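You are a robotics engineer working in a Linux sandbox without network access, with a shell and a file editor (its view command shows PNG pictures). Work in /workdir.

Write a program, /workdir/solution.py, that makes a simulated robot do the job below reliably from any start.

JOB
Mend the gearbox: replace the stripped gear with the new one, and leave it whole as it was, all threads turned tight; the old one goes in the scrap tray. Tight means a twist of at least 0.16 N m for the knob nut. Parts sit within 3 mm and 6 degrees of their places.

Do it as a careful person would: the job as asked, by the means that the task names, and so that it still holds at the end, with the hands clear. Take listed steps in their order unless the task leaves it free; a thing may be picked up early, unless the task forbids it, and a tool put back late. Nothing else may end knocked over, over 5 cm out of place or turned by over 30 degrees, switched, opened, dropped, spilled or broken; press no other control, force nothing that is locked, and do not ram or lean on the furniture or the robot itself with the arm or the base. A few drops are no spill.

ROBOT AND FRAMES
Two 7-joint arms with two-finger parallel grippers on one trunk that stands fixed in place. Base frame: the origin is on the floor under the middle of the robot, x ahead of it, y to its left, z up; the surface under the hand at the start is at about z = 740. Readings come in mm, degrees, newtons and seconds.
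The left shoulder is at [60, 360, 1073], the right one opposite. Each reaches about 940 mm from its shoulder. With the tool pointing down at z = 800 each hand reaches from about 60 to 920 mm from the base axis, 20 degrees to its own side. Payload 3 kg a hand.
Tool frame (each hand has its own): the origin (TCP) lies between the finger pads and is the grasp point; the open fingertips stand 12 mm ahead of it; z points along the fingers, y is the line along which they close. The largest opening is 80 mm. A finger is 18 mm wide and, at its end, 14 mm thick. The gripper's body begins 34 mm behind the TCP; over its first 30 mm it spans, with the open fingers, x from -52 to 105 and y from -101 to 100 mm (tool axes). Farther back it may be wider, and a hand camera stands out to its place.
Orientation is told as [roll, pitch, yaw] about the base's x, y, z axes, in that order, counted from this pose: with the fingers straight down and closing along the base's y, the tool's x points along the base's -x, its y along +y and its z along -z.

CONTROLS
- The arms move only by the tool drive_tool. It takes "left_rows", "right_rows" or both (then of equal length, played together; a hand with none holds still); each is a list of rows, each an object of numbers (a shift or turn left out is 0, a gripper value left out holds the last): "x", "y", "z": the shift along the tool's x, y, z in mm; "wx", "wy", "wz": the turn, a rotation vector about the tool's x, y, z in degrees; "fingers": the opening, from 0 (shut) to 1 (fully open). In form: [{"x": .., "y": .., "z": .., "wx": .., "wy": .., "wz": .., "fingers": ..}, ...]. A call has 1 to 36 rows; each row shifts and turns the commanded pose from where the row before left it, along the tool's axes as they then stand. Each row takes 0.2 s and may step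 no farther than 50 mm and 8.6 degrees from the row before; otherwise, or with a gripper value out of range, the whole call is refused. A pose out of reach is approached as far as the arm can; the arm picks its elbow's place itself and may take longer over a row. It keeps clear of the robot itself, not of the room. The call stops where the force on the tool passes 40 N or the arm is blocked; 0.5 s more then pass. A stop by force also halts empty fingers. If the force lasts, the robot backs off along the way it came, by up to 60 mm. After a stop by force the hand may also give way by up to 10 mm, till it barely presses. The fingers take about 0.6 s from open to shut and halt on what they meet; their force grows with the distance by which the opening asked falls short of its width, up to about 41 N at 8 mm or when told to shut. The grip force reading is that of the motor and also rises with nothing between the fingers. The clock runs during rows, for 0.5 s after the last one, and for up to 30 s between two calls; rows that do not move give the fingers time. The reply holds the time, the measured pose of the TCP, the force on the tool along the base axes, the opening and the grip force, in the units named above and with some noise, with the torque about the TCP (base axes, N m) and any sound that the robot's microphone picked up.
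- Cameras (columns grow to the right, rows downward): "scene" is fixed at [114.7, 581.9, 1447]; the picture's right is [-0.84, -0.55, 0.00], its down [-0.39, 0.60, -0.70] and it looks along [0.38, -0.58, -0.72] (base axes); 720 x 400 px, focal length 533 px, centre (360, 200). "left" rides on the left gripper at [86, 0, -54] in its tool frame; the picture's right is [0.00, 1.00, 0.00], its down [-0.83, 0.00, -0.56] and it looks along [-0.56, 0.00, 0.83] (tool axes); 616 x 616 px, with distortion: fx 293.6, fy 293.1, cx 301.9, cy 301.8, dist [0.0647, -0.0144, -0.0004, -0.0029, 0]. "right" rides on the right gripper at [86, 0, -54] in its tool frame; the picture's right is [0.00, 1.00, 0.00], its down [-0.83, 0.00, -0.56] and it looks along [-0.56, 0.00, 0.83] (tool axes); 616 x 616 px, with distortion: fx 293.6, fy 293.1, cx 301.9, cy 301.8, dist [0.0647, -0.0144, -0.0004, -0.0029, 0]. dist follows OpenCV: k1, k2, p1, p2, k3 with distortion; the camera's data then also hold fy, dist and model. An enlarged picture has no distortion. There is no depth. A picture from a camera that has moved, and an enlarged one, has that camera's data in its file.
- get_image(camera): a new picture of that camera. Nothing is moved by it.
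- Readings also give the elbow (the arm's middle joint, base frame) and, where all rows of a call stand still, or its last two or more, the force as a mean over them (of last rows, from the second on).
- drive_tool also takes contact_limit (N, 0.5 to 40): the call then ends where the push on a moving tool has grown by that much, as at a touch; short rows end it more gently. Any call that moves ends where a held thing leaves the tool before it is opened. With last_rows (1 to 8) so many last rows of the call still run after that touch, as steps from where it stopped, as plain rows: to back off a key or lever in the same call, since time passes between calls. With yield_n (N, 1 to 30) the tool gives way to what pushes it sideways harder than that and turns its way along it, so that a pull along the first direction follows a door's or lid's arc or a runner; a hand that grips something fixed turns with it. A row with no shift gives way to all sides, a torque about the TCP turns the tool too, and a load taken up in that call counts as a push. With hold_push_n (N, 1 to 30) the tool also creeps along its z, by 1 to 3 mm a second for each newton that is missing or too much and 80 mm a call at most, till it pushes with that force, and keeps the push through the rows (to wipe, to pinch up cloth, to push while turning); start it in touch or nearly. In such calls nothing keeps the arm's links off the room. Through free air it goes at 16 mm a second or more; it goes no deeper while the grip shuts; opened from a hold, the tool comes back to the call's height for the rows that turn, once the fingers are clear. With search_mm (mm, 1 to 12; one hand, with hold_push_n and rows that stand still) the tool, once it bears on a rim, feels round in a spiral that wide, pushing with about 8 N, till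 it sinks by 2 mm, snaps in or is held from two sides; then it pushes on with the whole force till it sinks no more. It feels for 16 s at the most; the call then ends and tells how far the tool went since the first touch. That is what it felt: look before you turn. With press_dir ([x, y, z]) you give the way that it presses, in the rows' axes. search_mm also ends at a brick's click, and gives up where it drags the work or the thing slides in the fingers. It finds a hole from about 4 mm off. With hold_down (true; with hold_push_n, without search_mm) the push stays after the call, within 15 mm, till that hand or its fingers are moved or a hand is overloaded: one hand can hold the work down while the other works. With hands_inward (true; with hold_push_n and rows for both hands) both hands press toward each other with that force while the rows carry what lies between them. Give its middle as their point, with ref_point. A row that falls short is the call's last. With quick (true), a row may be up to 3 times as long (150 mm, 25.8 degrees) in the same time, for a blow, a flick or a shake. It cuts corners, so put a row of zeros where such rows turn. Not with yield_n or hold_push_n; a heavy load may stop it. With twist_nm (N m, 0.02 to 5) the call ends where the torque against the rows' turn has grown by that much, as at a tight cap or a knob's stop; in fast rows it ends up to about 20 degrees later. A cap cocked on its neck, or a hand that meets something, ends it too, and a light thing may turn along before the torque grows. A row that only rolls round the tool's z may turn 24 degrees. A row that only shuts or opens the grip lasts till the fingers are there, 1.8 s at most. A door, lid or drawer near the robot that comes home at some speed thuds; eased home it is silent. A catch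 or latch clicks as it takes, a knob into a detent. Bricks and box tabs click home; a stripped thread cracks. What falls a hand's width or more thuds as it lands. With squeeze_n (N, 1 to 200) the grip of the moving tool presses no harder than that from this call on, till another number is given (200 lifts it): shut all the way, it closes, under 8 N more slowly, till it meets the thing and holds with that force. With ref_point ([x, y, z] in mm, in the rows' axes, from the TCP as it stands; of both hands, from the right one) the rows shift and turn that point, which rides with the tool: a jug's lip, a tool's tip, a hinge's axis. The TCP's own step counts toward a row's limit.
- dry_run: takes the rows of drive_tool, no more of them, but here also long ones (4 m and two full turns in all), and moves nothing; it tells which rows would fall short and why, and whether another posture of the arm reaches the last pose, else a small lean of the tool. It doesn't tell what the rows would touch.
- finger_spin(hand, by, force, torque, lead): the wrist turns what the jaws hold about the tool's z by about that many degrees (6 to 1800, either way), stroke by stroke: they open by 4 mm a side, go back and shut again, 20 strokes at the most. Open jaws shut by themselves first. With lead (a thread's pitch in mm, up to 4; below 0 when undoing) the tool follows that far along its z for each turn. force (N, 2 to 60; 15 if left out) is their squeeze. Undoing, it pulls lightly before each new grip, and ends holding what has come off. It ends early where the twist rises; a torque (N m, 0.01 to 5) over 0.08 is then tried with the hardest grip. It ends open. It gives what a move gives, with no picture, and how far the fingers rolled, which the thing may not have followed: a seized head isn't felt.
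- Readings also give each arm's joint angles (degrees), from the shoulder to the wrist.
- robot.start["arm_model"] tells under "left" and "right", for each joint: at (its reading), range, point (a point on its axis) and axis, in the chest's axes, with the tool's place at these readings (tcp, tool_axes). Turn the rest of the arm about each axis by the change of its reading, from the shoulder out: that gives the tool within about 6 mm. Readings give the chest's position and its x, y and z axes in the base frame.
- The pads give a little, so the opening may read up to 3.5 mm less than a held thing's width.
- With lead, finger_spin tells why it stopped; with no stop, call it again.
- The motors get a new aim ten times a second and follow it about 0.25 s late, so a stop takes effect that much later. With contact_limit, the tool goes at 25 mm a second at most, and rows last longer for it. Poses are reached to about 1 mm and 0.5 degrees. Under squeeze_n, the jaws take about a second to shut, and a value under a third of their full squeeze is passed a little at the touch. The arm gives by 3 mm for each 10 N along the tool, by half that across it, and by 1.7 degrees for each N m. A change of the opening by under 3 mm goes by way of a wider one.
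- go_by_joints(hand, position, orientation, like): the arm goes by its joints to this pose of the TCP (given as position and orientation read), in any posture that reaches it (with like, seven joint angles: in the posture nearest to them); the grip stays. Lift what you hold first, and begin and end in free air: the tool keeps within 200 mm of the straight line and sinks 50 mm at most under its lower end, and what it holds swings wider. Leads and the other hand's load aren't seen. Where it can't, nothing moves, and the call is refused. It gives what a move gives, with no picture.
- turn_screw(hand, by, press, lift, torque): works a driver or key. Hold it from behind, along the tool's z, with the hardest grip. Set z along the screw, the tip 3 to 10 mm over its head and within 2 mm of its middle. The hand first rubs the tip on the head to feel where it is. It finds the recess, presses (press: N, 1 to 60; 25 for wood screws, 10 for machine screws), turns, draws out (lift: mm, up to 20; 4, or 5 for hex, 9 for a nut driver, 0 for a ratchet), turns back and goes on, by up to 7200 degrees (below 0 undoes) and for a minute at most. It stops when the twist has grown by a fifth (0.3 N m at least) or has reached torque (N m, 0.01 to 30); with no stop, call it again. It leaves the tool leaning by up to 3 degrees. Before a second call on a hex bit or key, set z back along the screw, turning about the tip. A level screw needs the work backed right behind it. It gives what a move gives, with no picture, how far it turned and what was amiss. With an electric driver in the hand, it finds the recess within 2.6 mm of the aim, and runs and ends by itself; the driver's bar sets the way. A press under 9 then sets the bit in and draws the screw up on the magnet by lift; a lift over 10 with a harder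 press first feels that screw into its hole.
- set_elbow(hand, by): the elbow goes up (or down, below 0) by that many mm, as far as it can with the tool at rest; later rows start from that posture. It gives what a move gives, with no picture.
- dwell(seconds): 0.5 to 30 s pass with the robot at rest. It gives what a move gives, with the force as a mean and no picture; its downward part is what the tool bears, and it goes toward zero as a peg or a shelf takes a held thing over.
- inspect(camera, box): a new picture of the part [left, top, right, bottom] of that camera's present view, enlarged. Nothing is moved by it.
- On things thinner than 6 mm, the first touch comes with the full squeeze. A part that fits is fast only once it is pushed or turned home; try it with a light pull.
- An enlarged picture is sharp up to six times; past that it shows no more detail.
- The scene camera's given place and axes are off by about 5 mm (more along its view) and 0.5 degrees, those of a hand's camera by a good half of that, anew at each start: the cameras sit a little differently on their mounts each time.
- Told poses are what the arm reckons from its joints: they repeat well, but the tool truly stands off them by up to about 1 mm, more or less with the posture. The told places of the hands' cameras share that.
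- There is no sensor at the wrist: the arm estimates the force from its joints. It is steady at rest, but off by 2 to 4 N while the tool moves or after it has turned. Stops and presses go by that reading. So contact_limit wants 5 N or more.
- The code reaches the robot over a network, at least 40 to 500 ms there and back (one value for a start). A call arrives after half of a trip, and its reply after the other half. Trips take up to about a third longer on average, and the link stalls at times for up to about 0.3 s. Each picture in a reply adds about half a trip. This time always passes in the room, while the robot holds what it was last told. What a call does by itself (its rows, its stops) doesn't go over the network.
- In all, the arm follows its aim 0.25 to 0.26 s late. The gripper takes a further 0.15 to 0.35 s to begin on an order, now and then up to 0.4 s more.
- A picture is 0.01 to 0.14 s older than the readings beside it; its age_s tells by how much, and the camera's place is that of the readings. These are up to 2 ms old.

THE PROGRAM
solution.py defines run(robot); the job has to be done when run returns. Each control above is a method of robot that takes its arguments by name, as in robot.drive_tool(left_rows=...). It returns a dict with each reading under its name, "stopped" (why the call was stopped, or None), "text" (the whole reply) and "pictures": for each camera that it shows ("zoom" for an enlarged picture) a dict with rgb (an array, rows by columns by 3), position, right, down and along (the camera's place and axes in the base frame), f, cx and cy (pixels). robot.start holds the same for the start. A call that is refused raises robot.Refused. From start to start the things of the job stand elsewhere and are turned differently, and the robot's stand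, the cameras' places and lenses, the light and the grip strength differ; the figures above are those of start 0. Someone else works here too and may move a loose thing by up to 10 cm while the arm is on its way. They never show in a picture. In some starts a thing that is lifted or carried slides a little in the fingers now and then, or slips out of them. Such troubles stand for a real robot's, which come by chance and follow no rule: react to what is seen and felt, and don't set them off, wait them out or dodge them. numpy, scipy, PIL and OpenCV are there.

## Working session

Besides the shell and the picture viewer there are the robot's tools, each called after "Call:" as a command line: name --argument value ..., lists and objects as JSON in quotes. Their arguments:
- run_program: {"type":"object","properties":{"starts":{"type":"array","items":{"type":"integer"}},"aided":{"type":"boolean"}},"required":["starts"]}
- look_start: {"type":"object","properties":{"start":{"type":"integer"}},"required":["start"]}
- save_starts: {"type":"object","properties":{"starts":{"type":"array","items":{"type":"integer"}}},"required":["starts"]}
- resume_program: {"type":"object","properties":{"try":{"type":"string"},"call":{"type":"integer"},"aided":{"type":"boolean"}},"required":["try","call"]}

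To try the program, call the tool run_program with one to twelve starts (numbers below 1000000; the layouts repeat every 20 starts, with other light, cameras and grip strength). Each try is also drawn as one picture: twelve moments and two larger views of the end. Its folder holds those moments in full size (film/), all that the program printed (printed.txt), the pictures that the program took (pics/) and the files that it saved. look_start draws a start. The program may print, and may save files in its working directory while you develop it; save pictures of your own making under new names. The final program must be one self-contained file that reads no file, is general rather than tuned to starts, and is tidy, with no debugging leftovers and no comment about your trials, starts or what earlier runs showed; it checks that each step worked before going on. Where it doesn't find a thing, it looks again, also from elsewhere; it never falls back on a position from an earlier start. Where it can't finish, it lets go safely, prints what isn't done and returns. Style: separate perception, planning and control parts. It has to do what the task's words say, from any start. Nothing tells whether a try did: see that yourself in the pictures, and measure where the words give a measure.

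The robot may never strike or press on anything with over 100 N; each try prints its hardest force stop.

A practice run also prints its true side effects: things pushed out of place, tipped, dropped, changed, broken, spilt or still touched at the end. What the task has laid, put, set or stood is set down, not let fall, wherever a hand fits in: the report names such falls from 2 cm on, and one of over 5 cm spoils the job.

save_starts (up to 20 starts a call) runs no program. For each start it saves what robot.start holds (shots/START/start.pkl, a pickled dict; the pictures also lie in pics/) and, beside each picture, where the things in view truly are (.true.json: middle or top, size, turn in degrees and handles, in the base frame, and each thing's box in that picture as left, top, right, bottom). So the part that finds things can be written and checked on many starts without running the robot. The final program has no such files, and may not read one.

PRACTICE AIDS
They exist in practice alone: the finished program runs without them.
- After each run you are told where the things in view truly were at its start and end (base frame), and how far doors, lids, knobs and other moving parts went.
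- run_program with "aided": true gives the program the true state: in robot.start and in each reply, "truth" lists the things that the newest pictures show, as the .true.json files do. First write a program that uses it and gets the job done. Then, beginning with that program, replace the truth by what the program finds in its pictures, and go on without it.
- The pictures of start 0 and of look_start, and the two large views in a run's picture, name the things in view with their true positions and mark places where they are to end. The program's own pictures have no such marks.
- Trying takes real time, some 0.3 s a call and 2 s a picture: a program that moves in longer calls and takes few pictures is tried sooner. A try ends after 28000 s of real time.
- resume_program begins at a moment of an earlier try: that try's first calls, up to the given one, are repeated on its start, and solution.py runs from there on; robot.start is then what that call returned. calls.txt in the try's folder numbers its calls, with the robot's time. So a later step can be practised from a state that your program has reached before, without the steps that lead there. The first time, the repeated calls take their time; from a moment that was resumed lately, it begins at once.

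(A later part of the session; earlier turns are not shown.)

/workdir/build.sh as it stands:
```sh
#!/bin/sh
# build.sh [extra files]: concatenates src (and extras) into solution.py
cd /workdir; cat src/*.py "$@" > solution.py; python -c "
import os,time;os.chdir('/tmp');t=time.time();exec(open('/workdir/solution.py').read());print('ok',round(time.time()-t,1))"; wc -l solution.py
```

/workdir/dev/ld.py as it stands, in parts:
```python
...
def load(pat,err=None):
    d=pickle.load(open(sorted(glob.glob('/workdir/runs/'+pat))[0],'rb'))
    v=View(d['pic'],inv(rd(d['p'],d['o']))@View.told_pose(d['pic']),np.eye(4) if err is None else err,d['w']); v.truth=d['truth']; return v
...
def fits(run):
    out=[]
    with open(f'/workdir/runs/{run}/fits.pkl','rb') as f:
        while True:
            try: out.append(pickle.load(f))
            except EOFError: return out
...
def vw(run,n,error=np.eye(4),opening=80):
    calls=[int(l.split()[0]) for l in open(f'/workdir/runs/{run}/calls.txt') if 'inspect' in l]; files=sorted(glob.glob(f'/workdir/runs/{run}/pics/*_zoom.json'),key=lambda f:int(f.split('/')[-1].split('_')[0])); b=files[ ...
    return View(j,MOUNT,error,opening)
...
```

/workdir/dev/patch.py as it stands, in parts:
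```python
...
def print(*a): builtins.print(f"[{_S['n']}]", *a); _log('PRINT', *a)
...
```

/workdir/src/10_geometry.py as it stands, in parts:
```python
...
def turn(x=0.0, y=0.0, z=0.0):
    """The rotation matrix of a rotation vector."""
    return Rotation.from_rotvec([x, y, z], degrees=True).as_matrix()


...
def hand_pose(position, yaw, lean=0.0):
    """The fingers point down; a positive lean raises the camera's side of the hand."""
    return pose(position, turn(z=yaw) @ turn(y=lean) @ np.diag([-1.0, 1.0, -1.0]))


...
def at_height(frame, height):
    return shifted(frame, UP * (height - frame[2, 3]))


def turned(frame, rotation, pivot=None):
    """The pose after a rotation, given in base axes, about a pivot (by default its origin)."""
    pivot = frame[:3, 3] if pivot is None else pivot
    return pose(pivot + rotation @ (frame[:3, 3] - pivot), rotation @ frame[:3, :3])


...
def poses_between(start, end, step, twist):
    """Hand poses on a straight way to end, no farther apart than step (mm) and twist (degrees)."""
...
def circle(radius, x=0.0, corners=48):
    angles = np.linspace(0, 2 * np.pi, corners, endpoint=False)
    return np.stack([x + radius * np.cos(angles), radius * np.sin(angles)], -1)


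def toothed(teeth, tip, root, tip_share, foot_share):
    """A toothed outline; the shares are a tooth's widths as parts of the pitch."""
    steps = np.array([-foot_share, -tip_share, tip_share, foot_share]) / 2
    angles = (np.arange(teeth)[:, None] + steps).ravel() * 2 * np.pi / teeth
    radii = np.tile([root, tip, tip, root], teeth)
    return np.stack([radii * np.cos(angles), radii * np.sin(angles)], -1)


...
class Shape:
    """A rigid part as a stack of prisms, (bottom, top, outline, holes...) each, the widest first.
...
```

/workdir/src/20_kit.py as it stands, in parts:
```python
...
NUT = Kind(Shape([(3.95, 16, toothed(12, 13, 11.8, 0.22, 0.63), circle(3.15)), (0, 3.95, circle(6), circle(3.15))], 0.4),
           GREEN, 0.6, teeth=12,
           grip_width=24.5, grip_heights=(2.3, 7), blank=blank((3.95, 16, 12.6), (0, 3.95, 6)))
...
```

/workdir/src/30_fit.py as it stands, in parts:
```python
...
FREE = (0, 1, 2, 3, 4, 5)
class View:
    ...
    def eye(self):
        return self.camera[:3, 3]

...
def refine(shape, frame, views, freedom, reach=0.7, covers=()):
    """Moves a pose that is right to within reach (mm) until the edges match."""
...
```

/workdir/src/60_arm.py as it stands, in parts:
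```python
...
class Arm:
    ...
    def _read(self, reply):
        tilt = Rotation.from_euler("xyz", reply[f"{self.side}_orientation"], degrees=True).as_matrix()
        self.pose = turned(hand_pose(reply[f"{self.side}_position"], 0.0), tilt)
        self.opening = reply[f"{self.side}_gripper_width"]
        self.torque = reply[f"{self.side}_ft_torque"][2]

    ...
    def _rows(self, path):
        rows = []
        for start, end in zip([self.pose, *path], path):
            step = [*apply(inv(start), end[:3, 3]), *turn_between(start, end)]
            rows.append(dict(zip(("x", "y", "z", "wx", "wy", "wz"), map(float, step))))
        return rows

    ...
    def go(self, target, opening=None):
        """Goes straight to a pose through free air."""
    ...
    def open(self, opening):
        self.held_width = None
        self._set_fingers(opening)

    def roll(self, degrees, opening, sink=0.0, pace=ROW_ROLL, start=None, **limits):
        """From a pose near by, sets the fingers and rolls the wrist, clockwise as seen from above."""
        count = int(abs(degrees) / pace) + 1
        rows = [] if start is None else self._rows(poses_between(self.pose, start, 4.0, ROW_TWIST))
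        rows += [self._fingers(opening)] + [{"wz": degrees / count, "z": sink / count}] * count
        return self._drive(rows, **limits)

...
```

View /workdir/pics/a.png

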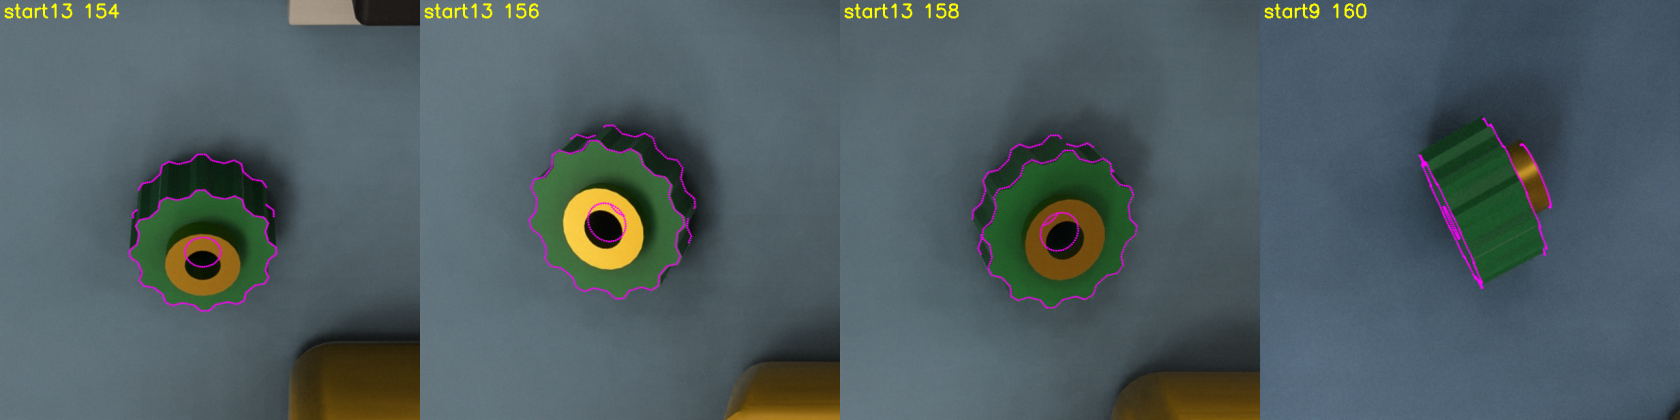

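```bash
cd /workdir; tail -12 runs/014_start19/log.txt | cut -c1-260; cat > /tmp/a.py <<'E'
exec(open('/workdir/dev/ld.py').read())
run='014_start13'; f=[f for f in fits(run) if f.get('who')=='any'][0]; vs=[vw(run,n,f['error']) for n in f['n']]
rev=turned(np.eye(4),turn(x=180),NUT.shape.middle)
for r in (6,6.25,6.5,6.75):
  for b in (2.5,2.8,3.0,3.15):
    s=Shape([(3.95, 16, toothed(12, 13, 11.8, 0.22, 0.63), circle(3.15)), (0, 3.95, circle(r), circle(b))], 0.4)
    print(r,b,[round(refine(s,f['pose']@rev,[v],FREE).score,2) for v in vs],end=' | ')
  print()
E
python /tmp/a.py
```

```text
578   FIT examine<see<_tighten NUT [513.55, -32.1, 815.0] y-113.7 t0.0 s0.79 cpu0.1 ('true', [513.0, -31.0, 824.0], -33.0, 0)
PRINT knob nut: tight at 0.45 N m
579 t855.1/2011 go<rise<_tighten [512.9, -31.7, 863.8] [0.0, -0.1, 168.6] F [-0.6, 3.5, 3.1] Tz -0.24 w 36.5 g 0.0 j7 -108.2  
580 t856.1/2012 go<travel<check_work [513.0, -31.5, 879.3] [0.0, -0.1, 168.6] F [-2.9, 3.4, 4.8] Tz -0.26 w 36.5 g 0.1 j7 -108.4  
581 t857.9/2014 go<travel<check_work [520.0, -91.7, 879.4] [0.2, -0.3, -154.1] F [-1.6, 1.9, 6.0] Tz -0.24 w 79.9 g 0.1 j7 -70.5  
582 t858.7/2015 go<travel<check_work [519.9, -91.7, 879.7] [0.3, -0.3, -153.7] F [0.9, 0.2, -0.8] Tz -0.02 w 79.9 g 0.1 j7 -70.0  
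583 t859.5/2016 go<travel<check_work [519.9, -91.7, 879.6] [0.3, -0.3, -153.2] F [-0.2, 0.1, 0.8] Tz -0.05 w 79.9 g 0.1 j7 -69.5  
584 t860.4/2016 go<travel<check_work [521.0, -91.4, 879.5] [0.3, -0.3, -152.7] F [-0.7, -0.3, -0.6] Tz -0.02 w 79.9 g 0.0 j7 -69.2  
PRINT Stopped: the left hand did not get to [528.0, -199.0, 879.0]. Not done: check the finished work.
585 t861.2/2017 _set_fingers<open<withdraw [520.9, -91.4, 879.5] [0.3, -0.3, -152.7] F [-0.5, -0.3, -0.4] Tz -0.03 w 79.9 g 0.0 j7 -69.2  
586 t862.6/2018 go<withdraw [523.7, -89.9, 1030.4] [0.3, -0.1, -152.1] F [0.0, -1.4, -1.0] Tz 0.1 w 79.9 g 0.1 j7 -75.3  
587 t863.8/2019 go<withdraw [519.5, -91.2, 1040.1] [0.8, -0.3, -152.7] F [-1.7, 1.1, -1.7] Tz -0.06 w 79.9 g 0.1 j7 -75.2  
6 2.5 [0.69, 0.63, 0.62] | 6 2.8 [0.76, 0.69, 0.68] | 6 3.0 [0.77, 0.71, 0.71] | 6 3.15 [0.78, 0.71, 0.71] | 
6.25 2.5 [0.83, 0.79, 0.78] | 6.25 2.8 [0.89, 0.84, 0.83] | 6.25 3.0 [0.91, 0.86, 0.86] | 6.25 3.15 [0.92, 0.87, 0.87] | 
6.5 2.5 [0.85, 0.83, 0.82] | 6.5 2.8 [0.92, 0.88, 0.88] | 6.5 3.0 [0.93, 0.89, 0.9] | 6.5 3.15 [0.94, 0.9, 0.91] | 
6.75 2.5 [0.84, 0.83, 0.82] | 6.75 2.8 [0.91, 0.88, 0.87] | 6.75 3.0 [0.92, 0.9, 0.9] | 6.75 3.15 [0.93, 0.91, 0.91] | 
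```

```bash
cd /workdir; cat > dev/probe.py <<'E'

def run(robot):
    np.set_printoptions(suppress=True, precision=1, linewidth=200)
    s = robot.start
    print(s['text'][:900])
    arm = Arm(robot, 'left')
    target = hand_pose((528, -199, 879), -90)
    rows = arm._rows(poses_between(arm.pose, target, 42, 8))
    print('DRY', robot.dry_run(left_rows=rows)['text'][:900])
    r = robot.drive_tool(left_rows=rows); arm._read(r); print('DRIVE', r['text'][:900], r['stopped'])
    for by in (-60, 120):
        r = robot.set_elbow(hand='left', by=by); arm._read(r); print('ELBOW', by, r['left_joint angles'], r['left_elbow'], r['left_position'], r['text'][:200])
        rows = arm._rows(poses_between(arm.pose, target, 42, 8))
        print('DRY', robot.dry_run(left_rows=rows)['text'][:600])
    r = robot.drive_tool(left_rows=rows); arm._read(r); print('DRIVE', r['text'][:500], r['stopped'])
E
./build.sh dev/probe.py; python -c "
import pickle;d=pickle.load(open('shots/19/start.pkl','rb'))
m=d['arm_model']['left'];print(m)
print(d['left_joint angles'],d['left_elbow'],d['chest position'])"
```

```text
ok 0.5
1764 solution.py
{'at': [9.53, -5.64, 5.91, 130.9, 0.75, 54.66, 14.92], 'range': [[-164.0, 164.0], [-99.0, 99.0], [-164.0, 164.0], [6.0, 174.0], [-164.0, 164.0], [-33.0, 179.0], [-209.0, 119.0]], 'point': [[60.0, 360.0, 0.0], [60.0, 360.0, 0.0], [29.4, 365.1, 314.5], [108.5, 343.2, 322.5], [457.0, 248.8, 168.1], [457.0, 248.8, 168.1], [542.1, 226.0, 61.1]], 'axis': [[0.0, 0.0, -1.0], [0.1656, 0.9862, 0.0], [0.097, -0.0163, -0.9952], [0.2657, 0.964, 0.0101], [-0.7885, 0.2113, 0.5777], [0.2585, 0.966, -0.0005], [-0.0007, 0.0008, 1.0]], 'slides': [False, False, False, False, False, False, False], 'tcp': [542.2, 225.9, -38.9], 'tool_axes': [[-1.0, 0.0011, -0.0007], [0.0011,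 1.0, -0.0008], [0.0007, -0.0008, -1.0]]}
[9.5, -5.6, 5.9, 130.9, 0.7, 54.7, 14.9] [109.0, 343.1, 1396.0] [0.1, -0.0, 1073.0]
```

Call:
resume_program --try "014_start19" --call 580

```text
start 19: the program ran to its end; ended at 861 s after 7 calls; force stops 0; side effects: none; picture: runs/015_start19/film.png
truly, at the start (base frame, mm): blue gear middle [513.0, 74.0, 789.0], turned -90.0 degrees; new gear middle [576.0, 226.0, 759.0], turned 60.0 degrees; orange gear middle [513.0, 14.0, 812.0], turned -90.0 degrees; gearbox cover middle [513.0, 50.0, 813.0], turned -90.0 degrees; knob nut middle [513.0, 130.0, 824.0], turned -90.0 degrees; knob nut middle [513.0, -30.0, 824.0], turned -90.0 degrees; stripped gear middle [513.0, 45.0, 799.0], turned -90.0 degrees; scrap tray top [528.0, -185.0, 754.0], turned -90.0 degrees; scrap tray middle [528.0, -185.0, 763.0], turned -90.0 degrees; gearbox leaflet middle [757.0, 118.0, 873.0], turned -89.0 degrees; gearbox base middle [513.0, 50.0, 786.0], turned -90.0 degrees; gearbox repair board middle [478.0, 50.0, 751.0], turned -90.0 degrees; controller leaflet middle [982.0, -255.0, 873.0], turned -90.0 degrees
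truly, at the end (base frame, mm): blue gear middle [513.0, 73.0, 789.0], turned -90.0 degrees; new gear middle [513.0, 44.0, 799.0], turned 71.0 degrees; orange gear middle [513.0, 13.0, 812.0], turned -88.0 degrees; gearbox cover middle [513.0, 48.0, 813.0], turned -90.0 degrees; knob nut middle [514.0, 129.0, 824.0], turned -26.0 degrees; knob nut middle [513.0, -31.0, 824.0], turned -33.0 degrees; stripped gear middle [529.0, -185.0, 763.0], turned -89.0 degrees; scrap tray top [528.0, -186.0, 754.0], turned -90.0 degrees; scrap tray middle [528.0, -186.0, 763.0], turned -90.0 degrees; gearbox base middle [513.0, 49.0, 786.0], turned -90.0 degrees; gearbox repair board middle [478.0, 49.0, 751.0], turned -90.0 degrees; gearbox leaflet middle [757.0, 118.0, 873.0], turned -89.0 degrees; black patch lead middle [598.0, -693.0, 743.0]
0 mm and 2.0 degrees; another posture of the arm reaches the last pose)
DRIVE time_s: 858.0
left_position: [519.5, -91.7, 879.4]
left_orientation: [0.2, -0.3, -154.1]
left_contact_force: [-0.8, 2.1, 5.7]
left_ft_torque: [-0.5, 0.07, -0.2]
left_gripper_width: 36.5
left_finger_force: 0.0
left_joint angles: [163.7, -89.4, -88.9, 99.9, -88.9, 90.7, -70.4]
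left_elbow: [385.9, 368.9, 1077.9]
left hand out of reach, approached as far as the arm can: row 5 (row 5: joint 1 at its end (1 is at the shoulder); short by 4.0 mm and 2.0 degrees)
right_position: [401.0, -480.5, 1080.1]
right_orientation: [0.0, -0.1, -0.1]
right_contact_force: [-2.1, -0.4, 0.5]
right_ft_torque: [0.09, -0.27, 0.18]
right_gripper_width: 79.9
right_finger_force: 0.1
right_joint angles: [-4.2, -35.0, -14.0, 149.9, -8.8, 64.5, -11.8]
right_elbow: [-57.0, -370.7, 1378.0]
left joints allow a turn about the tool's z of: [130.0, -190.0]
chest position: [0.1, 0.1, 1073.0]
chest axes: [[1.0, 0.0, 0.0], [0.0, None
ELBOW -60 [163.7, -90.2, -88.3, 100.0, -89.8, 91.4, -70.5] [385.8, 368.9, 1073.9] [519.6, -91.7, 879.8] time_s: 859.0
left_position: [519.6, -91.7, 879.8]
left_orientation: [0.3, -0.3, -154.2]
left_contact_force: [-0.5, 2.1, 4.6]
left_ft_torque: [-0.5, 0.18, -0.2]
left_gripper_width: 36.5
left_finger_fo
DRY left hand would fall short: row 1, 2, 3, 4, 5, 6, 7, 8, 9 (row 1: joint 1 at its end (1 is at the shoulder); short by 12.0 mm and 7.0 degrees; another posture of the arm reaches the last pose)
ELBOW 120 [163.7, -85.5, -91.5, 100.0, -85.7, 87.4, -70.6] [386.1, 369.1, 1095.0] [519.5, -91.6, 879.7] time_s: 860.1
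left_position: [519.5, -91.6, 879.7]
left_orientation: [0.2, -0.3, -154.2]
left_contact_force: [-2.1, 1.1, 5.2]
left_ft_torque: [-0.47, 0.08, -0.28]
left_gripper_width: 36.5
left_finger_
DRY left hand would fall short: row 1, 2, 3, 4, 5, 6, 7, 8, 9 (row 1: joint 1 at its end (1 is at the shoulder); short by 12.0 mm and 7.0 degrees; another posture of the arm reaches the last pose)
DRIVE time_s: 861.0
left_position: [519.5, -91.6, 879.7]
left_orientation: [0.2, -0.3, -153.7]
left_contact_force: [-1.9, 1.4, 5.1]
left_ft_torque: [-0.52, 0.14, -0.29]
left_gripper_width: 36.5
left_finger_force: 0.0
left_joint angles: [163.7, -85.5, -91.5, 100.0, -85.7, 87.4, -70.1]
left_elbow: [386.1, 369.1, 1095.0]
left hand out of reach, approached as far as the arm can: row 1 (row 1: joint 1 at its end (1 is at the shoulder); short by 12.0 mm and 7.0 degrees)
right_position: [401.0, -480.5, 1080. None
```

```bash
cd /workdir; cat > dev/probe.py <<'E'

def run(robot):
    arm = Arm(robot, 'left')
    def show(tag, r=None):
        r = r or robot.dwell(seconds=0.5); arm._read(r)
        print(tag, r['time_s'], [round(a) for a in r['left_joint angles']], [round(a) for a in r['left_elbow']], r['left_position'], r['stopped'] or '')
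    arm.go(at_height(arm.pose, 980)); show('up')
    r = robot.dwell(seconds=0.5); j = r['left_joint angles']
    try: show('joints', robot.go_by_joints(hand='left', position=r['left_position'], orientation=r['left_orientation'], like=[42, 10, 0, j[3], 0, 60, j[6]]))
    except robot.Refused as e: print('REF', e)
    for k in range(8):
        arm.roll(-190, 30); arm.roll(190, 30)
        if k % 4 == 3: show('roll')
    show('elbow', robot.set_elbow(hand='left', by=300))
    arm.go(hand_pose((513, 130, 980), -90)); show('near')
    arm.go(hand_pose((513, 130, 900), 175)); show('near')
    for k in range(8):
        arm.roll(-190, 30)
        if k == 0: show('half')
        arm.roll(190, 30)
        if k % 4 == 3: show('roll')
    show('elbow', robot.set_elbow(hand='left', by=300))
    arm.go(hand_pose((450, 300, 900), -90)); show('nearer')
    show('elbow', robot.set_elbow(hand='left', by=300))
    arm.go(hand_pose((528, -199, 900), -90)); show('far')
    show('elbow', robot.set_elbow(hand='left', by=300))
E
./build.sh dev/probe.py
```

```text
ok 0.6
1775 solution.py
```

Call:
resume_program --try "014_start19" --call 580

```text
start 19: the program ran to its end; ended at 970 s after 53 calls; force stops 0; side effects: none; picture: runs/016_start19/film.png
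truly, at the start (base frame, mm): blue gear middle [513.0, 74.0, 789.0], turned -90.0 degrees; new gear middle [576.0, 226.0, 759.0], turned 60.0 degrees; orange gear middle [513.0, 14.0, 812.0], turned -90.0 degrees; gearbox cover middle [513.0, 50.0, 813.0], turned -90.0 degrees; knob nut middle [513.0, 130.0, 824.0], turned -90.0 degrees; knob nut middle [513.0, -30.0, 824.0], turned -90.0 degrees; stripped gear middle [513.0, 45.0, 799.0], turned -90.0 degrees; scrap tray top [528.0, -185.0, 754.0], turned -90.0 degrees; scrap tray middle [528.0, -185.0, 763.0], turned -90.0 degrees; gearbox leaflet middle [757.0, 118.0, 873.0], turned -89.0 degrees; gearbox base middle [513.0, 50.0, 786.0], turned -90.0 degrees; gearbox repair board middle [478.0, 50.0, 751.0], turned -90.0 degrees; controller leaflet middle [982.0, -255.0, 873.0], turned -90.0 degrees
truly, at the end (base frame, mm): blue gear middle [513.0, 73.0, 789.0], turned -90.0 degrees; new gear middle [513.0, 44.0, 799.0], turned 71.0 degrees; orange gear middle [513.0, 13.0, 812.0], turned -88.0 degrees; gearbox cover middle [513.0, 48.0, 813.0], turned -90.0 degrees; knob nut middle [514.0, 129.0, 824.0], turned -26.0 degrees; knob nut middle [513.0, -31.0, 824.0], turned -33.0 degrees; stripped gear middle [529.0, -185.0, 763.0], turned -89.0 degrees; scrap tray top [528.0, -186.0, 754.0], turned -90.0 degrees; scrap tray middle [528.0, -186.0, 763.0], turned -90.0 degrees; gearbox base middle [513.0, 49.0, 786.0], turned -90.0 degrees; gearbox repair board middle [478.0, 49.0, 751.0], turned -90.0 degrees; gearbox leaflet middle [757.0, 118.0, 873.0], turned -89.0 degrees; black patch lead middle [598.0, -693.0, 743.0]
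up 858.7 [153, -74, -85, 108, -73, 90, -110] [366, 425, 1167] [512.7, -30.7, 980.1] 
joints 864.6 [10, 17, 33, 114, -12, 53, -143] [207, 289, 1356] [512.8, -30.9, 980.4] 
roll 885.5 [9, 17, 33, 114, -11, 53, -143] [208, 290, 1356] [512.8, -31.2, 980.0] 
roll 905.9 [9, 17, 33, 114, -12, 53, -143] [208, 290, 1355] [513.1, -31.1, 980.1] 
elbow 907.0 [9, 17, 33, 114, -12, 53, -143] [208, 290, 1355] [513.1, -31.1, 980.1] 
near 911.5 [5, 0, 22, 133, 0, 47, -63] [133, 323, 1389] [512.7, 129.8, 980.3] 
near 915.8 [2, 10, 25, 136, -8, 36, -152] [187, 322, 1371] [512.9, 129.7, 899.7] 
half 919.4 [20, 9, 7, 136, -2, 36, 34] [179, 306, 1372] [513.1, 130.0, 899.9] 
roll 937.8 [-1, 10, 27, 136, -9, 36, -152] [188, 324, 1371] [513.1, 130.3, 899.9] 
roll 958.5 [1, 10, 26, 136, -8, 36, -152] [187, 322, 1371] [512.8, 129.7, 899.7] 
elbow 959.4 [1, 10, 26, 136, -8, 36, -152] [187, 322, 1371] [512.7, 129.7, 899.7] 
nearer 963.7 [-7, -8, 16, 157, 5, 30, -85] [100, 341, 1397] [450.0, 300.0, 899.4] 
elbow 964.6 [-7, -8, 16, 157, 5, 30, -85] [100, 341, 1397] [450.0, 300.0, 899.5] 
far 969.1 [32, 46, 24, 80, -20, 59, -30] [278, 183, 1239] [529.0, -198.8, 899.0] 
elbow 970.2 [39, 44, 15, 80, -12, 58, -34] [263, 170, 1244] [529.1, -198.9, 899.0]
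```

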